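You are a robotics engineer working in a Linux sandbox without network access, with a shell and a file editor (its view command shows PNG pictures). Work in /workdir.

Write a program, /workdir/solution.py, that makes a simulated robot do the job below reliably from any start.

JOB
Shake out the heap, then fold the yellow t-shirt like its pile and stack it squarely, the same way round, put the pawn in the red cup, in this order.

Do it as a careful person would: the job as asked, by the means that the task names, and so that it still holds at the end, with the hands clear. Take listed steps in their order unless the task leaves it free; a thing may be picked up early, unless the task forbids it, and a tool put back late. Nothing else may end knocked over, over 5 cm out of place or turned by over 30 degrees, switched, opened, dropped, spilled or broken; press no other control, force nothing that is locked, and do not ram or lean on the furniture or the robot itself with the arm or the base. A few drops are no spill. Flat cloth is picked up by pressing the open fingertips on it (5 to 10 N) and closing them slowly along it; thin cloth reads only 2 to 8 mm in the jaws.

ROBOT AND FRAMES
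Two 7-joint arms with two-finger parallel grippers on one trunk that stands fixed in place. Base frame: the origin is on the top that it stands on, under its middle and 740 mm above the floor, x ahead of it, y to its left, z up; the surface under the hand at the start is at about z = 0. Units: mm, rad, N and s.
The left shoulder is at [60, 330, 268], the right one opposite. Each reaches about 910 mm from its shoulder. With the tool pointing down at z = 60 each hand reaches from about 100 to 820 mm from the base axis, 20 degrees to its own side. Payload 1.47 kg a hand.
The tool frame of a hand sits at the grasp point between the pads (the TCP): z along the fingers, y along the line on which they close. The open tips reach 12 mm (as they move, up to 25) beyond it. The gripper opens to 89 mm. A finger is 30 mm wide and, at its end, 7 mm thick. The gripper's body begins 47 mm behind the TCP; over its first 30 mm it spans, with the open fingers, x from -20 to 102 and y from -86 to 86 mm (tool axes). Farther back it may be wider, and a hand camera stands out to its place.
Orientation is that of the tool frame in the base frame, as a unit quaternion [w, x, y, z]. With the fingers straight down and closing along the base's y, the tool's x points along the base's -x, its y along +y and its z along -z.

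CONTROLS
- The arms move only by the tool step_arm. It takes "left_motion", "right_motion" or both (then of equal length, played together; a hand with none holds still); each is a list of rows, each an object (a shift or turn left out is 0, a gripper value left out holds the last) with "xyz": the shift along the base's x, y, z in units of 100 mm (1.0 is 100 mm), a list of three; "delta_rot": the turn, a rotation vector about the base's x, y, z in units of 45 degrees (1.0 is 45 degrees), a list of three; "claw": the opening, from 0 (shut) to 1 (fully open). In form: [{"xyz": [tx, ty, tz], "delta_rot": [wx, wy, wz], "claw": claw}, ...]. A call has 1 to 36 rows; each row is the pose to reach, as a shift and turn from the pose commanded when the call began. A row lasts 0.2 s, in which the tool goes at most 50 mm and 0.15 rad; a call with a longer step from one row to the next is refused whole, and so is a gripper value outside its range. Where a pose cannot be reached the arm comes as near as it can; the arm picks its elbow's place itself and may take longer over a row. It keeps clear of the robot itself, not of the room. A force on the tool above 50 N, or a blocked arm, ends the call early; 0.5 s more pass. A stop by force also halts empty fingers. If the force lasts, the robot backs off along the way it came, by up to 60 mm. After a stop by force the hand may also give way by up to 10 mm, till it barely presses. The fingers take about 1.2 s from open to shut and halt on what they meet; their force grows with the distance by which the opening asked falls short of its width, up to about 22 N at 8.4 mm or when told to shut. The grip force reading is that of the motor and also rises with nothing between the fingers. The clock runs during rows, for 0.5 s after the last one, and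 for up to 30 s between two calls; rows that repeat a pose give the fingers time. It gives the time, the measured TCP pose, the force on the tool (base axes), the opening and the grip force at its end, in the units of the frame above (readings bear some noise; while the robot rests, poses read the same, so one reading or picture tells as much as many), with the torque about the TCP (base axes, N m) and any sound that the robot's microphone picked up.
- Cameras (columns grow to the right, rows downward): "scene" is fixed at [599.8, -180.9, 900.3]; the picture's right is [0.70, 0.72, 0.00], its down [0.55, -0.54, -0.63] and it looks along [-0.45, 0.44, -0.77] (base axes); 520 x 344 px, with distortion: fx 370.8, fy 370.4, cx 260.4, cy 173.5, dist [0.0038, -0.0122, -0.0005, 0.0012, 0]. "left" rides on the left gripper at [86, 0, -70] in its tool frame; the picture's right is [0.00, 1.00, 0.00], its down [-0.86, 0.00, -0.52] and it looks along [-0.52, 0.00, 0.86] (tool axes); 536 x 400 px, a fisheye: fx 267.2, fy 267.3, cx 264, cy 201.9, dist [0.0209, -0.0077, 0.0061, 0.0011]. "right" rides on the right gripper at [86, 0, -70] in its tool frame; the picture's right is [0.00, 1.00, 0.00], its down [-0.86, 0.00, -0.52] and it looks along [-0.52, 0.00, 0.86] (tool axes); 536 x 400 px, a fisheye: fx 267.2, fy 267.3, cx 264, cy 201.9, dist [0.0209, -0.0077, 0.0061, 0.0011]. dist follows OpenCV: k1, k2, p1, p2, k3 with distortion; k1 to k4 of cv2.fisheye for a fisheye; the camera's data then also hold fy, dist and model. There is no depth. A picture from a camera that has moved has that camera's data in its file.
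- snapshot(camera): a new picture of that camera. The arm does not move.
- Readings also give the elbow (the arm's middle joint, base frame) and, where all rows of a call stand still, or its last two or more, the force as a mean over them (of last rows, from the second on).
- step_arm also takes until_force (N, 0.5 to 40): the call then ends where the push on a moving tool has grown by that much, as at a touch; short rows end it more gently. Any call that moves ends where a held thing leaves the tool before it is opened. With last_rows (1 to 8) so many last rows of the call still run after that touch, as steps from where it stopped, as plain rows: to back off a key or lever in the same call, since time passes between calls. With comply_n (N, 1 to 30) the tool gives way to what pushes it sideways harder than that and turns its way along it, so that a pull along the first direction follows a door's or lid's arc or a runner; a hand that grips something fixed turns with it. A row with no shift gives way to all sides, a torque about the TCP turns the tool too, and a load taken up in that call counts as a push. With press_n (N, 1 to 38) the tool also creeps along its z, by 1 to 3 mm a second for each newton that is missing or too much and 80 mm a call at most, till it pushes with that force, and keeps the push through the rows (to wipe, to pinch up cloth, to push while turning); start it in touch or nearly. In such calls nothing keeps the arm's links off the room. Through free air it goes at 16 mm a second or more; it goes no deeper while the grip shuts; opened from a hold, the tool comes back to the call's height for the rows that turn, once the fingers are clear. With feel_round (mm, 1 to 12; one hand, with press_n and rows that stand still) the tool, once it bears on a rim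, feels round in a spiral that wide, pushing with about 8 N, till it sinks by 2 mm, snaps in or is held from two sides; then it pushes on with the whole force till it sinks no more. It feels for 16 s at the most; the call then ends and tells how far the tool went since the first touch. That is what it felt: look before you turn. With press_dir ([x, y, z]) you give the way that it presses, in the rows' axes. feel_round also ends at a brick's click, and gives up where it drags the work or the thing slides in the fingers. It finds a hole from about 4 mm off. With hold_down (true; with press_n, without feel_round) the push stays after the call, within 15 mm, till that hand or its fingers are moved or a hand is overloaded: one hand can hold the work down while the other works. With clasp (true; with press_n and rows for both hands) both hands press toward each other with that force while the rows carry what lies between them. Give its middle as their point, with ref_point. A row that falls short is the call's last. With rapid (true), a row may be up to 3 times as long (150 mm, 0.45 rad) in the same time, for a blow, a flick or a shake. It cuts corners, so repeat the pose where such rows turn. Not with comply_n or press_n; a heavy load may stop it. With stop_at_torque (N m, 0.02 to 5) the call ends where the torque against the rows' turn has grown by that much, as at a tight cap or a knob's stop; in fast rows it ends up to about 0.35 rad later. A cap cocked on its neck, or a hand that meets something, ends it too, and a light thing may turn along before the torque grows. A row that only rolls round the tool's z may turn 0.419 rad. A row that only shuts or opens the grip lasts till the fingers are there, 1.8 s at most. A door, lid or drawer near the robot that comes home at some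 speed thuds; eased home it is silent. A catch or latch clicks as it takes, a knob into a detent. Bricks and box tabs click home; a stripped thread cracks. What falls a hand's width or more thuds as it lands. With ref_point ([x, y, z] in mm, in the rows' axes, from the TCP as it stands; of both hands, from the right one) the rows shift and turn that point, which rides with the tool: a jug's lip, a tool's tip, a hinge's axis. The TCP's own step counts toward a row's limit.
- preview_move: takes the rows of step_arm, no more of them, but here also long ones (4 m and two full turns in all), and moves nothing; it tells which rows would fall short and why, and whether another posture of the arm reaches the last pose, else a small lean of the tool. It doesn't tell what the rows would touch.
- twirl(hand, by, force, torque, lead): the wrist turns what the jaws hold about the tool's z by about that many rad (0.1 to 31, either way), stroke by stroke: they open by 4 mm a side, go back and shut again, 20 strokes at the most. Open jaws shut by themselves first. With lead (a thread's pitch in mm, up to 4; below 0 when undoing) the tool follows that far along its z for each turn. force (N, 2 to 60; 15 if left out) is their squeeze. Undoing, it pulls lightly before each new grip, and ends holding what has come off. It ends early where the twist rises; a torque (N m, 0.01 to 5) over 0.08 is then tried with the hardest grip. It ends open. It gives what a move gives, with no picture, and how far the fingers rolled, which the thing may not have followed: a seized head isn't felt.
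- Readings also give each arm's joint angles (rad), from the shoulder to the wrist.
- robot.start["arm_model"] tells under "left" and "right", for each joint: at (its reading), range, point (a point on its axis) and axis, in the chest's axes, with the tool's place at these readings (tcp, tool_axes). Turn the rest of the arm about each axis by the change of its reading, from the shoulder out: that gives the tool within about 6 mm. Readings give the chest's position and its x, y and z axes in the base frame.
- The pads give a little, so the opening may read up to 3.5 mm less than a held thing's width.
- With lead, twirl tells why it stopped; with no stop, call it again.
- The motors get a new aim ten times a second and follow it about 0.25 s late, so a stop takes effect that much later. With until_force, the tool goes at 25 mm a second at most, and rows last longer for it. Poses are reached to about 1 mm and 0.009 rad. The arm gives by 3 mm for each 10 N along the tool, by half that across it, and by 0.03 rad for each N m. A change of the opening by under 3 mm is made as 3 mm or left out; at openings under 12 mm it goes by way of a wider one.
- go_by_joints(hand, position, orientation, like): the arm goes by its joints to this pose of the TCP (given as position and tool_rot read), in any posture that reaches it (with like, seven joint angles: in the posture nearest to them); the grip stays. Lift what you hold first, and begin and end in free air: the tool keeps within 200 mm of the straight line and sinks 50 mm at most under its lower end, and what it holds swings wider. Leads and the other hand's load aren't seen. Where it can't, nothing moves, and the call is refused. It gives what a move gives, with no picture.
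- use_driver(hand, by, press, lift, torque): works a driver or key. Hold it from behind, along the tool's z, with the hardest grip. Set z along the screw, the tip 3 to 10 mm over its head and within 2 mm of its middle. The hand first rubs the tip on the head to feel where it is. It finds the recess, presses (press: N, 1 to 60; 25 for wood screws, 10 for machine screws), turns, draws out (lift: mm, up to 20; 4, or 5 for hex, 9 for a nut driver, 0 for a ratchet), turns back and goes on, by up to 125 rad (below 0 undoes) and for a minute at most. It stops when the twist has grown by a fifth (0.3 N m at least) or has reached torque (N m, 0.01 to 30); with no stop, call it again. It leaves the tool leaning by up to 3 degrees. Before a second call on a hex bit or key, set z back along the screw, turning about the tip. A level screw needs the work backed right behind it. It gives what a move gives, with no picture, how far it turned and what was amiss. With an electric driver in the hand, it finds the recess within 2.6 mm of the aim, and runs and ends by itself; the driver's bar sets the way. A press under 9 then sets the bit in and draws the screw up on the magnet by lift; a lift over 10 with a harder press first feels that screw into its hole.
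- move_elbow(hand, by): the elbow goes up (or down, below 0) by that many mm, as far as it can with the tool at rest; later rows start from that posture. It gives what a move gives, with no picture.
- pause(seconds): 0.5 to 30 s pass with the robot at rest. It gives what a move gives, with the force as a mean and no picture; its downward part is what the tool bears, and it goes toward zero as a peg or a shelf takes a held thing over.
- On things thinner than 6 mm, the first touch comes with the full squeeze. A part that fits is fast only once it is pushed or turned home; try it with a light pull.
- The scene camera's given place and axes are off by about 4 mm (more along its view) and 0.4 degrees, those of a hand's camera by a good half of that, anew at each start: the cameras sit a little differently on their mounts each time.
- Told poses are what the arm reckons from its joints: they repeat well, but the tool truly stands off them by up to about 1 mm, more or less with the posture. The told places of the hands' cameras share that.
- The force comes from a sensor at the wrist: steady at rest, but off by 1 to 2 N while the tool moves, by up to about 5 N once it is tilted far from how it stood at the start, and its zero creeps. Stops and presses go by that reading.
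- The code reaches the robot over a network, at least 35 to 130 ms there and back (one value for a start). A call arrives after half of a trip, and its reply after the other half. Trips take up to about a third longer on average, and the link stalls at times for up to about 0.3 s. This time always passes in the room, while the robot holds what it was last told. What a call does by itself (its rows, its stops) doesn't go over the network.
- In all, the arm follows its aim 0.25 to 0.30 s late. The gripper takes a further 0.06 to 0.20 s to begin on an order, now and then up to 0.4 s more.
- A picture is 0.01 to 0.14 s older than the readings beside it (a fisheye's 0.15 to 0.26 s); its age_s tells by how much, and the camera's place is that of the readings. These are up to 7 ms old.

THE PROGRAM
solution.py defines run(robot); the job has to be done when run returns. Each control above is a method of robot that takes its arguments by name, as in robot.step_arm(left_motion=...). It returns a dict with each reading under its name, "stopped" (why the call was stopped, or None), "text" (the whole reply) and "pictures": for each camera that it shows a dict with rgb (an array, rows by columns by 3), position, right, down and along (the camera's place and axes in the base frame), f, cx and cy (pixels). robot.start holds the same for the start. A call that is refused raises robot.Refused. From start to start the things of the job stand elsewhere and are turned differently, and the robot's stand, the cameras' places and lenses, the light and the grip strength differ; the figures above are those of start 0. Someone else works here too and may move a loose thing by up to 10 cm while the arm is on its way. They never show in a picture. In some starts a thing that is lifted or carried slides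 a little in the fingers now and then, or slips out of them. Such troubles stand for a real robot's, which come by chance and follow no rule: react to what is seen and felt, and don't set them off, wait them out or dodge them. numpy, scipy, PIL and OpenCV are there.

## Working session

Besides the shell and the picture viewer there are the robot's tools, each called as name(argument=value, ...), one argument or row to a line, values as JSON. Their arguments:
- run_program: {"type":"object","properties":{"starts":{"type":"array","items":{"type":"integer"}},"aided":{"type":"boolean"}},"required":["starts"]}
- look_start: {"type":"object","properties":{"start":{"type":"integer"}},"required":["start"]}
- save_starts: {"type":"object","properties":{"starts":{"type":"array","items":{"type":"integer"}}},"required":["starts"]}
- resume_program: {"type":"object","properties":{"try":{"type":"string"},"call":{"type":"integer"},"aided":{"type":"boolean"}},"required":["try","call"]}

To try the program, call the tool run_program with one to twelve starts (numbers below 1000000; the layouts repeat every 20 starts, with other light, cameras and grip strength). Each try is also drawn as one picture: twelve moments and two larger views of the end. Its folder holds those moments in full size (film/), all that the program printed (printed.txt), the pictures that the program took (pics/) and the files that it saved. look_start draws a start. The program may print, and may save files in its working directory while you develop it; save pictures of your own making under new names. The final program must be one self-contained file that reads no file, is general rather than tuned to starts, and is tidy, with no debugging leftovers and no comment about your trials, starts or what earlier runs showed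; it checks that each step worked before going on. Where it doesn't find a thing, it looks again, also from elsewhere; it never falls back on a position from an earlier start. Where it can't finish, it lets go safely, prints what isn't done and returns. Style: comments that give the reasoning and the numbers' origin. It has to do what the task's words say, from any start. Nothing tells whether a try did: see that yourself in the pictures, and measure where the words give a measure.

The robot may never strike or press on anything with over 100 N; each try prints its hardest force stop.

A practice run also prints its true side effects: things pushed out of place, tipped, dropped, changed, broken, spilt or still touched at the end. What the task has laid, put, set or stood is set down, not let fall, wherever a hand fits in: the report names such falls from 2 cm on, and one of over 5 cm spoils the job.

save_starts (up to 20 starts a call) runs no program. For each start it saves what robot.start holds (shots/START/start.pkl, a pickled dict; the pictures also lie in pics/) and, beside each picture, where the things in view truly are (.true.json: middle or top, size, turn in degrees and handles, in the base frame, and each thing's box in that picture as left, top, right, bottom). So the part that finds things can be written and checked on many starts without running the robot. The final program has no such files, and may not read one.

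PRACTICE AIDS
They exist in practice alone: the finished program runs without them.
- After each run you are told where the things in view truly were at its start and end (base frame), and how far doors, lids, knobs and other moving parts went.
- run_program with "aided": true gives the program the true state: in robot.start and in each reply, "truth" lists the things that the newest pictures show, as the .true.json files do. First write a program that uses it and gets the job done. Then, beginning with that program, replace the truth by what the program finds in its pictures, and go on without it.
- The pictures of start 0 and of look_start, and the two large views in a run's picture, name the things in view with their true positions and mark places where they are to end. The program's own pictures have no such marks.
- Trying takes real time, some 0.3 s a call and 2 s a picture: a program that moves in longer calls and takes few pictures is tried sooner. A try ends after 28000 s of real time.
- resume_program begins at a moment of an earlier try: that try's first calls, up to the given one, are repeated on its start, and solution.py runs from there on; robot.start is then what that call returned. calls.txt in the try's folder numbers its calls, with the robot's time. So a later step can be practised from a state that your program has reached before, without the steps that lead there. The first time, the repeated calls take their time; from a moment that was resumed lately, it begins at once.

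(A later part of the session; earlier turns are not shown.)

```bash
cd /workdir; wc -l src/*.py solution.py; cat src/c_job.py
```

```text
   379 src/a_motion.py
   326 src/b_vision.py
   899 src/c_job.py
    11 src/v1.py
     2 src/v2.py
     2 src/v3.py
   111 src/x1.py
    22 src/x2.py
  1560 solution.py
  3312 total


# ---------------------------------------------------------------- the job

# The left hand waits high up, so that the right one can work under it.
PARK = {'left': pose((570, 335), 470, 0, (30, 0)), 'right': pose((430, -400), 300, 0)}
READY = {'left': pose((400, 325), 200, 0), 'right': pose((330, 130), 200, 60)}     # on the way to the pawn
CLEAR = 120.0       # height at which the hands travel: over the cup, and over the pile with the shirt on it
HELD = 1.5          # two layers of cloth read 2 mm in the jaws, one layer or none less than this
GRIP_U = 64.0       # two hands hold the folded shirt this far from its middle, just within its edges
PAWN_OPENING = 64.0     # wide enough for the pawn lying lengthwise between the jaws
APART = 14.0        # hands that close together lean apart by this much, which leaves 15 mm between them


def hand_for(xy):
    """The hand whose camera serves a place."""
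    return 'left' if xy[1] > 180 else 'right'


class Job:
    def __init__(self, robot):
        self.arms = Arms(robot)
        self.pile = self.pile_size = None
        self.pile_top = 40.0    # until it is measured, a guess that only steers the camera
        self.lane = None        # y of the free stretch of table on which the shirt is worked
        self.on_pile = False    # whether the shirt may have been left on the pile
        self.picks = 0          # how often it was picked up by one point; each time takes another

    # ------------------------------------------------------------ looking

    def park(self, hand):
        if norm(self.arms.now(hand)[:3] - PARK[hand][:3]) > 40:
            self.arms.swing(hand, PARK[hand])

    def make_room(self, hand):
        """Lift both hands off the work and park the other one."""
        self.arms.rise(CLEAR)
        self.park(HANDS[hand == 'left'])

    def look(self, xy, height, plane=4.0):
        hand = hand_for(xy)
        self.make_room(hand)
        self.arms.swing(hand, self.arms.vantage(hand, xy, height))
        return View(self.arms.picture(hand), plane)

    def cloth_in(self, view):
        """The loose shirt: the largest patch of its yellow apart from the pile."""
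        corners = box_corners(self.pile, self.pile_size / 2 + 16)    # the pile's shirts lie a little askew
        pile = hull_region(np.vstack([corners, view.cast(corners, self.pile_top)]))
        cloth = morph(view.yellow | view.teal, cv2.MORPH_CLOSE, 8) & ~pile & (GRID[..., 0] < self.arms.wall - 4)
        found = [patch for patch in blobs(morph(cloth, cv2.MORPH_OPEN, 6), 5000) if view.is_cloth(patch)]
        return ndimage.binary_fill_holes(found[0]) if found else None

    def find_shirt(self, xy=None, height=480, plane=4.0):
        """A view that shows the whole shirt from above, and the shirt in it."""
        x = self.arms.wall - 240
        spots = [(x, self.lane), (x, self.lane - 250), (x, self.lane + 250), (250, self.lane)]
        spots = spots if xy is None else [xy] + spots
        for _ in range(len(spots) + 2):
            spot = spots.pop(0)
            view = self.look(spot, height, plane)
            shirt = self.cloth_in(view)
            if shirt is not None:
                aside = norm(GRID[shirt].mean(0) - spot)
                if aside < 25 or aside < 100 and view.shows_all(shirt):
                    return view, shirt
                spots.insert(0, GRID[shirt].mean(0))
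            if not spots:
                break
            height = 480
        raise Setback('the shirt is nowhere to be seen')

    def survey(self):
        """Find the wall, the pile and the stretch of table that has room for the flat shirt."""
        arms = self.arms
        left = arms.now('left')
        if self.lane is not None:
            self.make_room('right')
        elif left[1] > 340:     # it may begin close to a wall, so it is drawn in before it turns
            drawn_in = placed(left, (max(left[0], 330), left[1] - 80))
            arms.play({'left': [(p, None) for p in np.linspace(left, drawn_in, 8)[1:]]})
        arms.swing('right', arms.vantage('right', (500, -220), 520))
        wide = View(arms.picture('right'))
        arms.wall = far_wall(wide)
        known = self.pile or folded_in(View(wide.picture, self.pile_top))[1]
        self.find_pile(None if known is None else known.origin)
        taken = morph(wide.seen & ~wide.pale & ~morph(wide.yellow, cv2.MORPH_DILATE, 30), cv2.MORPH_OPEN, 20)
        rooms = [outside_by(taken & (GRID[..., 0] < arms.wall - 30)),
                 outside_by(hull_region(box_corners(self.pile, self.pile_size / 2 + 8)))]
        outline = np.vstack([along_edges(BODY), along_edges(SLEEVES)])
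        flat = np.vstack([outline * [part, 1] for part in (1, 0.5, 0)])    # points all over the flat shirt

        def crowding(y):
            # A finger at the shirt's edge needs 30 mm, and other people's things get 55 if there is
            # room. Of equally free lanes, the one in which both arms work at ease.
            others, pile = (sample(room, Frame((arms.wall - LENGTH - 30, y), 0).at(*flat.T)).min() for room in rooms)
            return max(0.0, 30 - min(others, pile)) + 0.3 * max(0.0, 55 - others) + 0.05 * abs(y + 150)

        self.lane = float(min(range(-330, 101, 5), key=crowding))
        log('wall', arms.wall, 'lane', self.lane, crowding(self.lane))  #DBG

    def true_up_camera(self):
        """Measure how the camera sits on its mount, which shifts what it sees by up to 8 mm.

        Turned about plumb it must see the shirt at the same place; the error alone turns with it.
        """
        arms = self.arms
        view, shirt = self.find_shirt()
        hand = min(HANDS, key=lambda hand: norm(arms.now(hand)[:3] - view.eye))
        poses = {angle: orbited(arms.now(hand), view.eye[:2], angle) for angle in (150, -150, 120, -120, 90, -90)}
        angle = min(poses, key=lambda angle: arms.strain(hand, poses[angle]))
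        if arms.strain(hand, poses[angle]) > 0:
            return
        arms.swing(hand, poses[angle])
        turned = View(arms.picture(hand))
        again = self.cloth_in(turned)
        if again is not None and view.shows_all(shirt) and turned.shows_all(again):
            error = complex(*(GRID[shirt].mean(0) - GRID[again].mean(0))) / (1 - complex(*unit(angle)))
            log('mount', hand, angle, error.real, error.imag, area(shirt), area(again))  #DBG
            if abs(error) < 14:     # or else the shirt was moved meanwhile
                tilt = np.array([-error.imag, error.real, 0]) / view.eye[2]
                arms.mount[hand] = arms.mount.get(hand, 0) + np.array([view.picture[axis] @ tilt for axis in AXES])

    def find_pile(self, xy):
        """Measure the pile from straight above, and the first time also its height."""
        arms = self.arms
        spots = [(330, 120), (330, 300), (220, 0), (450, -50), (300, -300)]
        spots = spots if xy is None else [xy] + spots
        for _ in range(len(spots) + 1):
            spot = spots.pop(0)
            above = self.look(spot, 380, self.pile_top)
            cloth, kite = folded_in(above)
            # Once the pile is known, a kite far from its place is that of the loose shirt.
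            if kite is not None and (self.pile is None or norm(kite.origin - self.pile.origin) < 140):
                if norm(kite.origin - spot) < 50:
                    break
                spots.insert(0, kite.origin)
            spots = spots or [spot]
        else:
            self.on_pile = self.pile is not None    # the loose shirt may hide it
            raise Setback('the pile of yellow t-shirts is nowhere to be seen')
        if self.pile is None:
            # A second picture with the hand merely shifted: the error in the camera's mount cancels.
            hand = hand_for(spot)
            moves = [shifted(arms.now(hand), 110 * unit(angle)) for angle in (-90, 90, 0, 180)]
            arms.go({hand: min(moves, key=lambda p: arms.strain(hand, p))})
            aside = View(arms.picture(hand), self.pile_top)
            again = folded_in(aside)[1]
            if again is None:
                raise Setback('the pile of yellow t-shirts cannot be measured')
            self.pile_top = float(np.clip(height_from([(aside, again.origin), (above, kite.origin)]), 15, 120))
            cloth, better = folded_in(View(above.picture, self.pile_top))
            kite = better or kite
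        self.pile, self.pile_size = fit_folded(cloth, kite)
        arms.free_y = max(arms.free_y, box_corners(self.pile, self.pile_size / 2)[:, 1].max())
        log('pile', self.pile.origin, self.pile.angle, self.pile_size, self.pile_top, 'kite', kite.origin, kite.angle, *[(np.round(t['centre']).astype(int).tolist(), t['yaw'] + 90) for t in self.arms.truth or [] if t['name'].startswith('folded y')][:1])  #DBG

    # ------------------------------------------------------------ gripping cloth

    def pinch(self, grips, opening=30.0, press=7.0, floor=4.0, curl=0.0):
        """Pinch up the cloth's edge with each of {hand: (pose, inward)}; tell whether all hold.

        The inner finger presses on the cloth at the pose and stays there, while the outer one
        sweeps the edge up against it. `curl` tips the hand further inward as it shuts, which keeps
        the outer finger on the table when the inner one rests on many layers.
        """
        arms = self.arms
        starts = {}
        for hand, (p, inward) in grips.items():
            tilt, sideways = np.sin(np.radians([abs(p[4:] @ inward), norm(p[4:] - inward * (p[4:] @ inward))]))
            starts[hand] = placed(p, p[:2] - inward * opening / 2,
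                                  floor + 0.8 * FINGER * sideways + (opening / 2 + 7) * tilt)
            arms.swing(hand, placed(starts[hand], z=floor + CLEAR))
        arms.go({hand: [shifted(p, up=10), p] for hand, p in starts.items()}, step=[35, 10], opening=opening)
        if any(norm(arms.now(hand)[:2] - p[:2]) > 10 for hand, p in starts.items()):
            raise Setback('the cloth is out of reach')
        thick = curl or floor > 10
        if thick:
            arms.go({hand: arms.now(hand) for hand in grips}, hold=2, press_n=press)
        paths = {}
        for hand, (p, inward) in grips.items():
            sink = opening / 2 * np.sin(np.radians(p[4:] @ inward))
            stroke = np.r_[inward * opening / 2, -sink, 0, curl * inward]
            # The press goes no deeper while the jaws shut, so the first rows give it time.
            gaps = [opening] * (0 if thick else 2) + [*np.linspace(opening, 13, int(opening / 9)), 0, 0]
            paths[hand] = [(arms.now(hand) + stroke * (1 - gap / opening), gap) for gap in gaps]
        arms.play(paths, press_n=press)
        if any(arms.gap(hand) > 10 for hand in grips):    # a row that fell short ended the call
            arms.go({hand: arms.now(hand) for hand in grips}, opening=0, hold=1)
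        return all(arms.gap(hand) > HELD for hand in grips)

    def pinch_edge(self, grips_at, floor=4.0):
        """Pinch with the grips that a function gives for a depth; if any is empty, go deeper and harder."""
        for depth, press, curl in ((22, 7, 0), (32, 9, 10)):
            grips = grips_at(depth)
            if self.pinch(grips, depth + 8, press, floor, curl):
                return depth
            self.release({hand: -inward for hand, (_, inward) in grips.items()}, sweep=8)
            self.arms.rise(CLEAR, list(grips))
        raise Setback('the cloth could not be pinched')

    def pinch_tip(self, hand, tip, inward):
        """Pinch a tip of the cloth, a little aslant if the wall or the arm's reach asks for it."""
        options = []
        for turn in (0, 20, -20, 40, -40):
            cost, p = self.arms.stance(hand, [tip + 15 * inward], heading(inward) + turn)
            options.append((cost + abs(turn), p, unit(heading(inward) + turn)))
        _, p, way = cheapest(options)
        self.pinch_edge(lambda depth: {hand: (placed(p, tip + depth * inward), way)})

    def release(self, ways, sweep=20.0, up=3.0):
        """Open {hand: way} and stroke the pinched edge flat along that way, then back off upward."""
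        goals = {}
        for hand, way in ways.items():
            p = self.arms.now(hand)
            # A hand tilted along its jaws lifts as it opens, so that the lower finger does not dig in.
            lift = 15 * np.sin(np.radians(abs(p[4:] @ way)))
            goals[hand] = [shifted(p, up=lift), shifted(p, sweep * way, up + 2 * lift),
                           shifted(p, 0.6 * sweep * way, 60 + 2 * lift)]
        self.arms.go(goals, step=[10, 12, 40], opening=30)

    def check_held(self, hands):
        if any(self.arms.gap(hand) < 0.8 for hand in hands):
            raise Setback('the shirt slipped out of the fingers')

    def shake(self, hands):
        """Three brisk bobs of 70 mm down from where the hands stand, which loosen the folds."""
        high = {hand: self.arms.now(hand) for hand in hands}
        self.arms.play({hand: [(shifted(p, up=-70), None), (p, None)] * 3 + [(p, None)] * 2
                        for hand, p in high.items()}, rapid=True)
        self.check_held(hands)

    def put_down(self):
        """After a setback: set whatever is held down on the free table, and lift the hands off."""
        arms = self.arms
        holding = [hand for hand in HANDS if arms.opening[hand] == 0 and arms.gap(hand) > 0.5]
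        with suppress(Setback):     # whatever happens here, the hands still have to open
            arms.rise(CLEAR, [hand for hand in HANDS if hand not in holding])
            if holding and (self.on_pile or max(arms.now(hand)[2] for hand in holding) > 60):
                if len(holding) == 1:
                    self.park(HANDS[holding[0] == 'left'])
                way = np.array([arms.wall - 200, self.lane]) - np.mean([arms.now(hand)[:2] for hand in holding], 0)
                high = {hand: placed(arms.now(hand), z=max(230, arms.now(hand)[2])) for hand in holding}
                route = [{hand: shifted(p, part * way) for hand, p in high.items()} for part in (0, 0.3, 0.6, 1)]
                route.append({hand: placed(p, z=50) for hand, p in route[-1].items()})
                arms.go(in_turn(*map(arms.eased, route)), step=35)
                arms.go({hand: placed(arms.now(hand), z=12) for hand in holding}, step=10, until_force=4)
                self.on_pile = False
        with suppress(Setback):
            arms.go({hand: arms.now(hand) for hand in HANDS}, opening=40, hold=2)
            arms.rise(CLEAR)

    def persist(self, step, times, seconds):
        """Try a step until it works; returns None, or what went wrong the last time."""
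        end = self.arms.reading['time_s'] + seconds
        for _ in range(times):
            try:
                return step()
< truncated lines 270-644 >
...ngle - 90, 15 * folded.v)
            self.pinch({hand: (p, folded.v)}, opening=line - edges[hand] + 12, press=8, curl=16)
            p = shifted(arms.now(hand), up=6)
            p[4:] = 15 * folded.v - SIDE[hand] * (22 if hand == 'right' else 5) * folded.u    # room for the other
            arms.go({hand: p})
        v = np.mean([folded.local(arms.now(hand))[1] for hand in HANDS])
        if all(arms.gap(hand) > HELD for hand in HANDS):
            arms.go(self.eased_pair(folded, v + 25, 70, 10, GRIP_U + 2), step=25)
            # What the jaws hold shows up to 20 mm behind them; a layer left on the table, 36 mm or more.
            jaws = Frame(np.mean([arms.now(hand)[:2] for hand in HANDS], 0), folded.angle)
            behind = trailing(View(arms.picture('right'), 3), jaws)
            log('left behind', behind)  #DBG
            # With all layers in them, the jaws read 4.3 to 8 mm each and over 10 mm together.
            gaps = [arms.gap(hand) for hand in HANDS]
            if behind < 28 and min(gaps) > 3.5 and sum(gaps) > 9.5:
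                return v
        arms.go(self.pair(folded, v - 12, 18), step=20)
        self.release({hand: -folded.v for hand in HANDS})
        return None

    def lay_on_pile(self, folded, v, hanging):
        """Hang the folded shirt by its collar end and lay it on the pile, which turns it face up.

        The jaws hold it at v, with a length of `hanging` below them.
        """
        arms, pile = self.arms, self.pile
        half = GRIP_U + 4.5     # a little taut
        carry = self.pile_top + hanging + 50
        arms.go(in_turn(self.eased_pair(folded, v + 60, 190, 0, half), self.eased_pair(folded, v + 40, carry, 0, half)),
                step=30)
        self.check_held(HANDS)
        start, edge = folded.at(0, v + 40), Frame(pile.at(0, -self.pile_size[1] / 2), pile.angle)
        route = [Frame(start + part * (edge.origin - start), folded.angle + part * (pile.angle - folded.angle))
                 for part in (0.2, 0.4, 0.6, 0.8, 1)]
        self.on_pile = True
        # The fingers come to point back along the cloth where they can; then the cloth swings out.
        stations = [self.eased_pair(frame, 0, carry, -8 * (index + 1), half) for index, frame in enumerate(route)]
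        arms.go(in_turn(*stations), step=[35, 35, 35, 30, 20], hold=3)
        self.check_held(HANDS)
        # The fold meets the pile at its near edge, and the hands sweep forward and down round it.
        stations = [self.eased_pair(edge, ahead * hanging, self.pile_top + up * hanging, -40, half)
                    for ahead, up in ((0.03, 1.05), (0.51, 0.8), (0.84, 0.48), (0.96, 0.23))]
        # The last pose must leave room for the stroke with which the hands let go.
        stations.append({hand: placed(p, p[:2] - 30 * pile.v, self.pile_top + 17)
                         for hand, p in self.eased_pair(edge, hanging + 32, self.pile_top + 70, -40, half).items()})
        arms.go(in_turn(*stations), step=[15, 20, 25, 15, 10])
        self.check_held(HANDS)
        self.release({hand: pile.v for hand in HANDS}, sweep=30)

    def stack(self, folded):
        """Turn the collar end toward the robot, where both hands reach it, and carry it to the pile."""
        arms = self.arms
        to = np.array([arms.wall - 170, np.clip(-160, self.lane - 80, self.lane + 80)])
        # Slanted, or the right wrist would be stretched straight as it scoops.
        goal = Frame(to, arms.azimuth('right', to - [60, GRIP_U]) + 32)
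        self.spin(Frame(folded.origin, folded.angle + 180), goal)
        self.find_pile(self.pile.origin)
        for depth in (43, 51, 47):
            folded, shirt = self.measure_folded(goal)
            if folded.angle > goal.angle + 9:   # the left hand would meet the right forearm
                self.spin(folded, goal)
                folded, shirt = self.measure_folded(goal)
            v = self.scoop(folded, shirt, depth)
            if v is not None:
                log('held', v, 64)  #DBG
                return self.lay_on_pile(folded, v, extent(folded, shirt, u=0, band=GRIP_U)[1] - v)
        raise Setback('the folded shirt could not be picked up whole')

    def check_stack(self):
        """The print must show squarely over the pile's, and no cloth reach far beyond the pile's edges."""
        pile = self.pile
        view = self.look(pile.origin, 400, self.pile_top + 20)
        cloth = morph(ndimage.binary_fill_holes(view.yellow), cv2.MORPH_OPEN, 4)
        stack = next((patch for patch in blobs(cloth, 5000) if patch[near(pile.origin, 30)].any()), None)
        kite = next((kite for kite in view.kites() if norm(kite.origin - pile.origin) < 60), None)
        if stack is None or kite is None:
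            raise Setback('the shirt does not lie face up on the pile')
        local = pile.local(GRID[stack])
        log('placed', local.min(0), local.max(0), pile.local(kite.origin), wrap(kite.angle - pile.angle), 'size', self.pile_size)  #DBG
        # The job allows 25 mm; the pile looks 6 mm smaller on each side, and as much is kept in hand.
        beyond, larger = np.abs(local).max(0) - self.pile_size / 2, np.ptp(local, axis=0) - self.pile_size
        if (beyond > 25).any() or (larger > (32, 25)).any():
            raise Setback('the shirt sticks out over the pile')
        if (np.abs(pile.local(kite.origin) - (0, -3)) > (17, 20)).any() or abs(wrap(kite.angle - pile.angle)) > 9:
            raise Setback('the shirt lies askew on the pile')

    def do_shirt(self):
        if not self.on_pile:
            self.survey()
            if not self.arms.mount:
                self.true_up_camera()
        body, shirt, room = self.spread()
        shirt = self.fold_sides(body, shirt, room)
        self.stack(self.measure_folded(self.fold_up(body, shirt))[0])
        self.check_stack()
        self.on_pile = False

    # ------------------------------------------------------------ the pawn

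    def find_pawn_and_cup(self):
        """The pawn as pawns_in gives it (None if it is in the cup) and the cup's middle."""
        pawn = cup = None
        spots = [(330, 300), (450, 330), (300, 50), (520, 100), (350, -250), (350, -500)]
        while spots:
            spot = spots.pop(0)
            view = self.look(spot, 450, PAWN_HEIGHT / 2)
            pawn = pawn or next(iter(pawns_in(view)), None)
            for middle in cups_in(View(view.picture, CUP_HEIGHT)):
                if norm(middle - view.eye[:2]) < 130 and holds_pawn(View(view.picture, PAWN_HEIGHT), middle):
                    return None, middle
                if cup is None:
                    # The pawn may be in it, or near it.
                    self.arms.free_y = max(self.arms.free_y, middle[1] + 55)
                    spots[:0] = [middle - (50, 30), middle - (170, 30)]
                    cup = middle
            if cup is not None and pawn is not None:
                return pawn, cup
        raise Setback('the red cup is nowhere to be seen' if cup is None else 'the pawn is nowhere to be seen')

    def plan_carry(self, pawn, lie, cup):
        """Ways to do it, the easiest first: a hand, and its poses at the pawn and in the cup.

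        Both have the same lean about the closing line, so that the pawn stands in the cup as it did before.
        """
        arms = self.arms
        arms.free_y = max(arms.free_y, pawn[1] + 60, cup[1] + 55)
        # What the hand must keep off, as (middle, radius, bottom, top): the arms' columns and shoulders, and the pile.
        posts = [(arms.shoulder[hand][:2], *size) for hand in HANDS for size in ((75, 0, 999), (115, 150, 999))]
        if self.pile is not None:
            posts += [(xy, 55, 0, self.pile_top + 50) for xy in box_corners(self.pile, self.pile_size / 2 - 40)]
        fingers = [[x, y, z] for x in (-FINGER, FINGER) for y, z in ((-39, 0), (39, 0), (-80, -70), (80, -70))]
        points = np.vstack([HULL, fingers])
        low = 13 if lie is None else 4

        def ranked(hand, lean, xy, posts, lie=None):
            options = []
            for yaw in np.arange(-180, 240, 15) + (lie or 0) % 15:
                p = pose(xy, low + FINGER * np.sin(np.radians(abs(lean))), yaw, lean * unit(yaw))
                at = p[:3] + rotation(p).apply(points)
                gaps = [np.max([np.linalg.norm(at[:, :2] - middle, axis=1) - radius,
                                bottom - at[:, 2], at[:, 2] - top], 0).min() for middle, radius, bottom, top in posts]
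                way = [peering(p, CUP_HEIGHT), placed(p, z=CLEAR)] if xy is cup else [backed(p, 100)]
                strain = 2 * max(arms.strain(hand, q) for q in [p] + way)
                # A fallen pawn is best taken crosswise, but any other way will do.
                turn = 0.03 * abs(yaw - arms.azimuth(hand, xy)) + (0 if lie is None else 0.4 * abs(wrap(yaw - lie, 90)))
                options.append((np.maximum(0, 15 - np.array(gaps)).sum() + strain + turn, p))
            return sorted(options, key=lambda option: option[0])

        plans = []
        for hand in HANDS:
            for lean in range(-30, 31, 6):
                put = ranked(hand, lean, cup, posts)[0]
                takes = ranked(hand, lean, pawn, posts + [(cup, 46, 0, CUP_HEIGHT)], lie)
                plans += [(cost + put[0] + abs(lean), hand, take, put[1]) for cost, take in takes[:14:2]]
        for plan in sorted(plans, key=lambda plan: plan[0])[:3]: log('plan', *plan)  #DBG
        # Plans that differ little are grouped by hand, since changing hands takes time.
        least = cheapest(plans)
        plans.sort(key=lambda plan: ((plan[0] - least[0]) // 30, plan[1] != least[1], plan[0]))
        return [plan[1:] for plan in plans]

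    @staticmethod
    def way_in(hand, take):
        """From the open table down along the fingers, to 50 mm short of the pawn."""
        return [np.r_[READY[hand][:3], (READY[hand][3:] + take[3:]) / 2], backed(take, 100), backed(take, 50)]

    def take_pawn(self, pawn, lie, cup):
        """Grip the pawn and lift it; returns the hand, and its poses at the pawn and in the cup."""
        arms, last = self.arms, None
        for hand, take, put in self.plan_carry(pawn, lie, cup)[:80]:
            if hand != last:
                self.make_room(hand)
                arms.swing(hand, READY[hand])
            last = hand
            # The pawn may stand close to the robot's own parts, so the way is tried out first, with
            # a reserve, and the hand leaves by the same way.
            way = self.way_in(hand, take)
            if not arms.reaches(hand, way + [take, backed(take, -12)]):
                continue
            arms.go({hand: way}, step=[45, 45, 25], opening=PAWN_OPENING)
            arms.go({hand: take}, step=5, until_force=5)    # gently, for it may have been moved under a finger
            touched, arrived = arms.reading['stopped'], norm(arms.now(hand)[:3] - take[:3]) < 8
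            if arrived:
                arms.go({hand: take}, opening=0, hold=1)
            held = arrived and 12 < arms.gap(hand) < PAWN_HEIGHT + 8
            if not held:
                arms.go({hand: arms.now(hand)}, opening=PAWN_OPENING, hold=2)
            arms.go({hand: way[::-1]}, step=[15, 30, 45])
            if held:
                return hand, take, put
            if touched or arrived:
                raise Setback('the pawn is not where it was seen')
        raise Setback('the pawn is out of reach')

    def put_back(self, hand, take):
        """Stand the pawn where it was taken."""
        arms, way = self.arms, self.way_in(hand, take)
        arms.go({hand: way}, step=[45, 45, 25])
        arms.go({hand: backed(take, -4)}, step=5, until_force=5)
        arms.go({hand: arms.now(hand)}, opening=PAWN_OPENING, hold=2)
        arms.go({hand: way[::-1]}, step=[15, 30, 45])

    def peer_at_cup(self, hand, p):
        """Bring the camera close to the cup, which may have been moved; returns the picture and its middle."""
        for _ in range(3):
            self.arms.go({hand: peering(p, CUP_HEIGHT)})
            picture = self.arms.picture(hand)
            found = [xy for xy in cups_in(View(picture, CUP_HEIGHT)) if norm(xy - p[:2]) < 150]
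            log('peer', p[:2], *found, [(t['name'], t['centre'][:2]) for t in self.arms.truth or [] if t['name'] in ('pawn', 'red cup')])  #DBG
            if not found:
                break
            if norm(found[0] - p[:2]) < 25:
                return picture, found[0]
            p = placed(p, found[0])
        raise Setback('the cup is not where it was seen')

    def set_pawn(self, hand, p):
        """Lower the pawn until it touches and let go; tell whether that was about as low as p."""
        arms = self.arms
        arms.go({hand: [placed(p, z=max(110, arms.now(hand)[2] - 30)), placed(p, z=CUP_HEIGHT + 35)]}, step=[30, 15])
        arms.go({hand: shifted(p, up=-4)}, step=5, until_force=5)
        log('down', arms.now(hand)[2] - p[2])  #DBG
        # The cup's floor is 4 mm thick and the pawn may have slid; the rim would stop it 45 mm higher.
        down = arms.now(hand)[2] < p[2] + 28
        if down:
            arms.go({hand: arms.now(hand)}, opening=max(arms.gap(hand), PAWN_WIDTH) + 10, hold=2)
        arms.go({hand: placed(arms.now(hand), z=110)}, step=20)
        return down

    def do_pawn(self):
        arms = self.arms
        pawn, cup = self.find_pawn_and_cup()
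        log('things', pawn, cup)  #DBG
        if pawn is None:
            return
        hand, take, put = self.take_pawn(*pawn, cup)
        try:
            for _ in range(3):
                put = placed(put, self.peer_at_cup(hand, put)[1])
                if arms.gap(hand) < 8:
                    raise Setback('the pawn slipped out of the fingers')
                # Leaning fingers need more of the cup's width on one side.
                if self.set_pawn(hand, shifted(put, 0.3 * put[4:])):
                    break
            else:
                raise Setback('the pawn does not go into the cup')
        except Setback:
            if arms.opening[hand] == 0 and arms.gap(hand) > 8:
                self.put_back(hand, take)
            raise
        arms.rise(CLEAR, [hand])
        picture, cup = self.peer_at_cup(hand, put)
        if not holds_pawn(View(picture, PAWN_HEIGHT), cup):
            raise Setback('the pawn is not in the cup')


def run(robot):
    V.update(VARIANTS.get(start_no(robot), {})); log('START', start_no(robot), V)  #DBG
    job = Job(robot)
    # One go at the shirt takes about 280 s, one at the pawn about 35 s.
    for step, seconds, what in ((job.do_shirt, 2200, 'the yellow t-shirt is not neatly stacked on its pile'),
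                                (job.do_pawn, 300, 'the pawn is not in the red cup')):
        if step == job.do_pawn and not V['pawn']: break  #DBG
        trouble = job.persist(step, 10, seconds)
        if trouble:
            print(f'Not done: {what} ({trouble}).')
    with suppress(Setback):
        job.arms.rise(200)
```

```bash
cd /workdir; cat src/a_motion.py
```

```text
"""Shake out the heap, fold the yellow t-shirt like its pile, stack it, and put the pawn in the red cup.

The shirt is hung by a tip to find its corners, spread face down with two hands, folded at both
sides and then in half, and turned over as it is laid on the pile. Each step is checked by the
jaws' opening and by a picture; a step that fails is repeated, or the shirt is spread anew.
Lengths are in mm, angles in degrees and forces in N.
"""
import time
from contextlib import suppress

import cv2
import numpy as np
from scipy import ndimage, optimize
from scipy.spatial.transform import Rotation
import json  #DBG
T0 = time.time()  #DBG
def log(*a):  #DBG
    with open('log.txt', 'a') as f: print(*[np.round(x).astype(int).tolist() if isinstance(x, np.ndarray) else round(float(x), 2) if isinstance(x, (float, np.floating)) else x for x in a], file=f)  #DBG

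HANDS = ('left', 'right')
SIDE = {'left': 1, 'right': -1}
AXES = ('right', 'down', 'along')   # of a camera

# The gripper, from its data sheet.
WIDE = 89.0         # full opening
TIP = 24.5          # how far the shut fingertips reach beyond the TCP
FINGER = 15.0       # half a finger's width
EYE = np.array([86.0, 0.0, -70.0 - TIP])    # the hand's camera, in tool axes from the fingertips
# The arm, from robot.start["arm_model"].
UPPER_ARM, FOREARM = 298.0, 351.0
ELBOW_AHEAD = 52.0                      # how far the elbow sits ahead of the upper arm's axis
WRIST_BACK, WRIST_ASIDE = 247.0, 76.0   # where joint 6 sits, from the TCP
STRETCH = (180.0, 635.0)                # shoulder to joint 6, with a reserve at both ends
ARM_SIDE = 115.0                        # how far the elbow and the forearm stand out to the side
# Outer points of the hand's camera, body and wrist, in tool axes from the fingertips.
HULL = np.array([[104, 0, -85], [104, 0, -115], [-65, 0, -125], [-65, 0, -165], [0, 62, -75],
                 [0, -62, -75], [0, 50, -270], [0, -50, -270], [50, 0, -270], [-50, 0, -270]], float)


class Setback(Exception):
    """A step did not work; the caller lets go and tries again."""


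# ---------------------------------------------------------------- plane geometry

def unit(angle):
    return np.array([np.cos(np.radians(angle)), np.sin(np.radians(angle))])


def heading(vector):
    return float(np.degrees(np.arctan2(vector[1], vector[0])))


def norm(vector):
    return float(np.linalg.norm(vector))


def wrap(angle, half=180.0):
    return (angle + half) % (2 * half) - half


def cheapest(options):
    return min(options, key=lambda option: option[0])


class Frame:
    """Axes on the table: v runs along `angle`, u to the left of it."""

    def __init__(self, origin, angle):
        self.origin, self.angle = np.array(origin[:2], float), float(angle)
        self.u, self.v = unit(angle + 90), unit(angle)

    def at(self, u, v):
        return self.origin + np.multiply.outer(u, self.u) + np.multiply.outer(v, self.v)

    def local(self, points):
        offset = np.asarray(points)[..., :2] - self.origin
        return np.stack([offset @ self.u, offset @ self.v], -1)


# ---------------------------------------------------------------- poses
# A pose is [x, y, z, yaw, lean x, lean y]: the place of the shut fingertips, the way in which the
# camera stands out (the jaws close across it), and how far the fingers point away from plumb.

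def pose(xy, z, yaw, lean=(0.0, 0.0)):
    return np.array([xy[0], xy[1], z, yaw, lean[0], lean[1]], float)


def shifted(p, by=(0.0, 0.0), up=0.0):
    return p + [by[0], by[1], up, 0, 0, 0]


def placed(p, xy=None, z=None):
    return pose(p if xy is None else xy, p[2] if z is None else z, p[3], p[4:])


def leaning(p):
    return Rotation.from_rotvec([p[5], -p[4], 0], degrees=True)


def rotation(p):
    return leaning(p) * Rotation.from_euler('xz', [180, p[3]], degrees=True)


def tcp(p):
    return p[:3] - TIP * rotation(p).apply([0, 0, 1])


def backed(p, by):
    """Drawn back along the fingers."""
    return np.r_[p[:3] - rotation(p).apply([0, 0, by]), p[3:]]


def orbited(p, middle, angle):
    """Turned as a whole about the plumb line through a point."""
    turn = Frame((0, 0), angle)
    return pose(middle + turn.at(*(p[:2] - middle)[::-1]), p[2], p[3] + angle, turn.at(p[5], p[4]))


def peering(p, height):
    """Turned like p, with the thing at its place and that height 190 mm from the camera, clear of the fingers."""
    return np.r_[[*p[:2], height] - rotation(p).apply([40, 0, 90]), p[3:]]


def in_turn(*stations):
    """Turn a series of {hand: pose} into {hand: series of poses}."""
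    return {hand: [station[hand] for station in stations] for hand in stations[0]}


class Arms:
    """Moves the hands through fingertip poses and keeps the latest reading."""

    def __init__(self, robot):
        self.robot, self.reading = robot, robot.start
        self.shoulder = {hand: np.add(robot.start['chest position'], robot.start['arm_model'][hand]['point'][0])
                         for hand in HANDS}
        self.opening = {hand: self.reading[hand + '_opening'] for hand in HANDS}
        self.mount = {}         # how a hand's camera is turned off its told axes, once that is measured
        self.wall = np.inf      # x of the wall beyond the table, once it has been seen
        # A pale wall to the left can't be told from the table, so the arms keep to where the left
        # one stands at the start, and later to where things are seen to stand.
        self.free_y = max(self.shoulder['left'][1] + ARM_SIDE + 10, self.reading['left_position'][1] + 60)
        self.n = 0; self.truth = robot.start.get('truth')  #DBG

    def note(self, tag, hands=HANDS):  #DBG
        l = self.reading; self.n += 1  #DBG
        import sys; tag = tag or next(f.f_code.co_name for f in (sys._getframe(k) for k in range(2, 9)) if f.f_code.co_name not in ('go', 'play', 'swing', 'by_joints', 'note', '<genexpr>'))  #DBG
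        log(f"[{self.n}] t={l['time_s']:.1f} r={time.time()-T0:.0f} {tag}", *[f"{h[0].upper()}{self.now(h).round().astype(int).tolist()} F{np.round(l[h+'_contact_force']).astype(int).tolist()} o={l[h+'_opening']} q={np.round(l[h+'_joint angles'],1).tolist()}" for h in hands], f"ey={l['left_elbow'][1]:.0f}" if l['left_elbow'][1] > 365 else '', ('STOP ' + l['stopped'][:110]) if l['stopped'] else '', *['NOTE ' + x[:170] for x in l['text'].split('\n') if any(k in x for k in ('short', 'sound', 'hardest press', 'reach', 'clear'))])  #DBG
    def now(self, hand):
        w, x, y, z = self.reading[hand + '_tool_rot']
        tool = Rotation.from_quat([x, y, z, w])
        along = tool.apply([0, 0, 1])
        tips = self.reading[hand + '_position'] + TIP * along
        p = pose(tips, tips[2], 0, np.degrees(np.arccos(np.clip(-along[2], -1, 1))) * unit(heading(along)))
        # The joints tell which full turn the wrist is on, so that it is never wound into its stop.
        joints = self.reading[hand + '_joint angles']
        rough = -SIDE[hand] * np.degrees(joints[0] + joints[2] - joints[6])
        p[3] = rough + wrap(heading((leaning(p).inv() * tool).apply([1, 0, 0])) - rough)
        return p

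    def gap(self, hand):
        return self.reading[hand + '_opening']

    def force(self, hand):
        return np.array(self.reading[hand + '_contact_force'])

    def azimuth(self, hand, point):
        return heading(point[:2] - self.shoulder[hand][:2])

    def excess(self, hand, p):
        """By how many mm and degrees a pose breaks each limit: two of the room, then those of the arm."""
        tool = rotation(p)
        top = p[:3] - (WRIST_BACK + TIP) * tool.apply([0, 0, 1])
        azimuth = self.azimuth(hand, top)
        wrist = top - WRIST_ASIDE * leaning(p).apply([*unit(azimuth), 0]) - self.shoulder[hand]
        stretch = norm(wrist)
        bend = (UPPER_ARM ** 2 + stretch ** 2 - FOREARM ** 2) / (2 * UPPER_ARM * stretch)
        rise = np.arctan2(wrist[2], norm(wrist[:2])) + np.arccos(np.clip(bend, -1, 1))
        elbow, (ahead, aside) = UPPER_ARM * np.cos(rise), unit(azimuth)
        far, left = (p[:3] + tool.apply(HULL)).max(0)[:2]
        # An upper arm that leans back swings out to the left as the arm turns to the right.
        behind = (ELBOW_AHEAD - elbow) * np.sin(np.radians(np.clip(-2.5 * azimuth, 0, 90))) - 15
        arm_left = max(max(elbow * aside, wrist[1]) + ARM_SIDE * abs(ahead), behind + ARM_SIDE)
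        return (far - (self.wall - 12), max(left, self.shoulder[hand][1] + arm_left) - self.free_y,
                stretch - STRETCH[1], STRETCH[0] - stretch,
                abs(p[3] - azimuth) - 155)      # joint 7 ends at 175

    def strain(self, hand, p):
        return sum(max(0.0, amount) for amount in self.excess(hand, p))

    def check_room(self, hand, p):
        """Refuse a pose that uses up the whole margin to a wall."""
        if max(self.excess(hand, p)[:2]) > max(12, 2 + max(self.excess(hand, self.now(hand))[:2])):
            log('ROOM', hand, p, np.array(self.excess(hand, p)))  #DBG
            raise Setback('a wall is in the way')

    def eased(self, poses, along=None):
        """Add to all of {hand: pose} the least common lean (along one way, if given) that fits."""
        ways = [unit(angle) for angle in range(0, 360, 30)] if along is None else [along, -along]
        best = (np.inf, poses)
        for amount in range(0, 56, 4):
            if amount >= best[0]:
                break
            for way in ways:
                trial = {hand: p + [0, 0, 0, 0, *(amount * way)] for hand, p in poses.items()}
                cost = amount + 3 * sum(self.strain(hand, p) for hand, p in trial.items())
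                if cost < best[0]:
                    best = (cost, trial)
        if best[0] > 70: log('STRAIN', best[0], *best[1].values())  #DBG
        return best[1]

    def stance(self, hand, points, closing):
        """The cost and pose of a hand at the first point, jaws along `closing`, that reaches them all.

        It leans only about the closing line, so that both fingertips meet the table together.
        """
        azimuth = self.azimuth(hand, points[0])
        options = []
        for yaw in (azimuth + wrap(closing + quarter - azimuth) for quarter in (90, -90)):
            for lean in range(-40, 51, 5):
                poses = [pose(point, 0, yaw, lean * unit(yaw)) for point in points]
                cost = abs(lean) + 0.1 * abs(yaw - azimuth) + 3 * sum(self.strain(hand, p) for p in poses)
                options.append((cost, poses[0]))
        return cheapest(options)

    def vantage(self, hand, xy, height):
        """A pose whose camera looks down on xy from that height, or from as near it as it can.

        With a lean of 14 degrees toward the camera, plumb lies in the middle of the picture's
        clear part; the picture's long side is best laid along y.
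        """
        outward = unit(self.azimuth(hand, np.asarray(xy)))
        options = []
        for yaw in range(-180, 181, 20):
            for lean in (14, 2, 26):
                for aside in (0, 50, 100, 150, -50):
                    p = pose((0, 0), 0, yaw, lean * unit(yaw))
                    p[:3] = [*(xy + aside * outward), height] - rotation(p).apply(EYE)
                    cost = 3 * self.strain(hand, p) + 0.2 * abs(yaw) + abs(lean - 14) + 0.5 * abs(aside)
                    options.append((cost, p))
        return cheapest(options)[1]

    def row(self, hand, p):
        start = self.now(hand)
        turn = rotation(p) * rotation(start).inv()
        return {'xyz': ((tcp(p) - tcp(start)) / 100).tolist(),
                'delta_rot': (turn.as_rotvec(degrees=True) / 45).tolist(),
                'claw': float(np.clip(self.opening[hand] / WIDE, 0, 1))}

    def reaches(self, hand, poses):
        """Whether the robot itself finds the way through these poses clear of its own parts."""
        reply = self.robot.preview_move(**{hand + '_motion': [self.row(hand, p) for p in poses]})
        self.n += 1; log(f'[{self.n}] preview', reply['text'][:130])  #DBG
        return 'fall short' not in reply['text']

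    def play(self, paths, **options):
        """Run {hand: [(pose, opening or None), ...]} row by row, 36 rows to a call."""
        count, done = len(next(iter(paths.values()))), 0
        while done < count:
            batch = {hand: path[done:done + 36] for hand, path in paths.items()}
            holding = [hand for hand in paths if self.opening[hand] == 0]
            motions = {}
            for hand, path in batch.items():
                motions[hand + '_motion'] = rows = []
                for p, opening in path:
                    if opening is not None:
                        self.opening[hand] = opening
                    rows.append(self.row(hand, p))
            try:
                self.reading = self.robot.step_arm(**motions, **options)
            except self.robot.Refused as refusal:
                raise Setback(str(refusal))
            self.note('', paths)  #DBG
            stopped = self.reading['stopped']
            if not stopped:
                if any(norm(self.now(hand)[:3] - path[-1][0][:3]) > 30 for hand, path in batch.items()):
                    raise Setback('the arms cannot get there')
                done += 36
            elif 'until_force' in options:
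                return
            elif 'left the tool' in stopped and not any(self.opening[hand] == 0 for hand in holding):
                # Cloth that drops off open fingers ends the call too: go on from the nearest row.
                misses = sum(np.linalg.norm([p - self.now(hand) for p, _ in path], axis=1)
                             for hand, path in batch.items())
                done += int(np.argmin(misses)) + 1
            else:
                raise Setback(stopped)

    def go(self, goals, step=45.0, turn=8.0, opening=None, hold=0, **options):
        """Move in straight lines through {hand: pose or list of poses}.

        `step` (mm) and `turn` limit a row, a little under the robot's 50 mm and 0.15 rad; `step`
        and `opening` may also be lists, with one value for each leg.
        """
        goals = {hand: goal if isinstance(goal, list) else [goal] for hand, goal in goals.items()}
        here = {hand: self.now(hand) for hand in goals}
        paths = {hand: [] for hand in goals}
        for leg in range(len(next(iter(goals.values())))):
            leg_step = step[leg] if isinstance(step, list) else step
            leg_opening = opening[leg] if isinstance(opening, list) else opening
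            ways = {hand: goals[hand][leg] - here[hand] for hand in goals}
            rows = max(1, *(int(np.ceil(max(norm(way[:3]) / leg_step, norm(way[3:]) / turn)))
                            for way in ways.values()))
            for hand, way in ways.items():
                self.check_room(hand, goals[hand][leg])
                paths[hand] += [(here[hand] + way * (row + 1) / rows, leg_opening) for row in range(rows)]
                here[hand] = goals[hand][leg]
        self.play({hand: path + path[-1:] * hold for hand, path in paths.items()}, **options)

    def nearness(self, hand, start, end):
        """How far the hand gets into the far wall's margin when it goes by the joints.

        It then goes round the shoulder, and bulges by up to a tenth of its way.
        """
        foot = self.shoulder[hand][:2]
        polar = np.array([[norm(p[:2] - foot), self.azimuth(hand, p)] for p in (start, end)])
        amounts = []
        for part in np.linspace(0, 1, 11):
            radius, azimuth = polar[0] + part * (polar[1] - polar[0])
            radius += 0.35 * part * (1 - part) * norm(end[:3] - start[:3])
            amounts.append(self.excess(hand, placed(start + part * (end - start), foot + radius * unit(azimuth)))[0])
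        return max(amounts)

    def swing(self, hand, p):
        """Go through free air by the joints, and by a point farther in if the wall is in the way."""
        self.check_room(hand, p)
        here = self.now(hand)
        allowed = 2 + max(0, self.excess(hand, here)[0], self.excess(hand, p)[0])
        if self.nearness(hand, here, p) > allowed:
            for inward in range(10, 171, 20):
                via = shifted((here + p) / 2, (-inward, 0))
                if max(self.nearness(hand, here, via), self.nearness(hand, via, p)) <= allowed:
                    break
            self.by_joints(hand, self.eased({hand: via})[hand])
        self.by_joints(hand, p)

    def by_joints(self, hand, p):
        """Go in the posture that has the elbow straight up, for which rough angles will do."""
        azimuth = self.azimuth(hand, backed(p, WRIST_BACK + TIP))
        radius = norm(tcp(p)[:2] - self.shoulder[hand][:2])
        pitch = (radius - 480) / 300 + (330 - p[2]) / 500
        swivel, roll, twist = -SIDE[hand] * np.radians([azimuth, 1.2 * p[4:] @ unit(azimuth + 90), azimuth - p[3]])
        like = [swivel, pitch, 0, 2.0, roll, 1.2, twist]
        x, y, z, w = rotation(p).as_quat()
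        try:
            self.reading = self.robot.go_by_joints(hand=hand, position=tcp(p).tolist(),
                                                   orientation=[w, x, y, z], like=like)
        except self.robot.Refused:
            log('REFUSED', hand, p)  #DBG
            return self.go({hand: p})
        self.note('swing', [hand])  #DBG
        if self.reading['stopped']:
            raise Setback(self.reading['stopped'])

    def rise(self, z, hands=HANDS):
        """Take empty hands straight up to z at least, and open them wide for the cameras."""
        goals = {hand: self.now(hand) for hand in hands if self.opening[hand] < WIDE - 3}
        for hand in hands:
            if self.now(hand)[2] < z - 10:
                goals.update(self.eased({hand: placed(self.now(hand), z=z)}))
        try:
            if goals:
                self.go(goals, opening=WIDE)
        except Setback:     # the other arm may be overhead: slant away from its shoulder
            for hand, p in goals.items():
                self.go({hand: shifted(p, 70 * unit(self.azimuth(HANDS[hand == 'left'], p)))}, opening=WIDE)

    def picture(self, hand):
        time.sleep(0.3)     # a picture is up to 0.26 s old, and has to show the arm at rest
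        reply = self.robot.snapshot(camera=hand)
        picture = dict(reply['pictures'][hand])
        axes = np.array([picture[axis] for axis in AXES], float)
        picture.update(zip(AXES, Rotation.from_rotvec(self.mount.get(hand, np.zeros(3)) @ axes).apply(axes)))
        self.n += 1; p = picture; self.truth = reply.get('truth'); t = next((t for t in self.truth or [] if t['name'] == 'yellow t-shirt'), None)  #DBG
        import sys; name = next(f.f_code.co_name for f in (sys._getframe(k) for k in range(1, 9)) if f.f_code.co_name not in ('look', 'find_shirt', 'picture', '<genexpr>')); name = {'draw_out': 'rope', 'scoop': 'lifted', 'fold_sides': 'strip', 'measure_folded': 'packet', 'find_pile': 'pile', 'check_stack': 'placed', 'find_pawn_and_cup': 'things'}.get(name, name)  #DBG
        log(f'[{self.n}] snap', hand, name, {k: np.round(t[k]).astype(int).tolist() if k != 'lies_open' else t[k] for k in ('own_corners', 'neck', 'top_z', 'lies_open')} if t else '')  #DBG
        cv2.imwrite(f'v{self.n:03d}_{name}.png', p['rgb'][:, :, ::-1])  #DBG
        json.dump({**{k: (v.tolist() if isinstance(v, np.ndarray) else v) for k, v in p.items() if k != 'rgb'}, 'truth': t, 'all': self.truth}, open(f'v{self.n:03d}_{name}.json', 'w'))  #DBG
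        return picture
```

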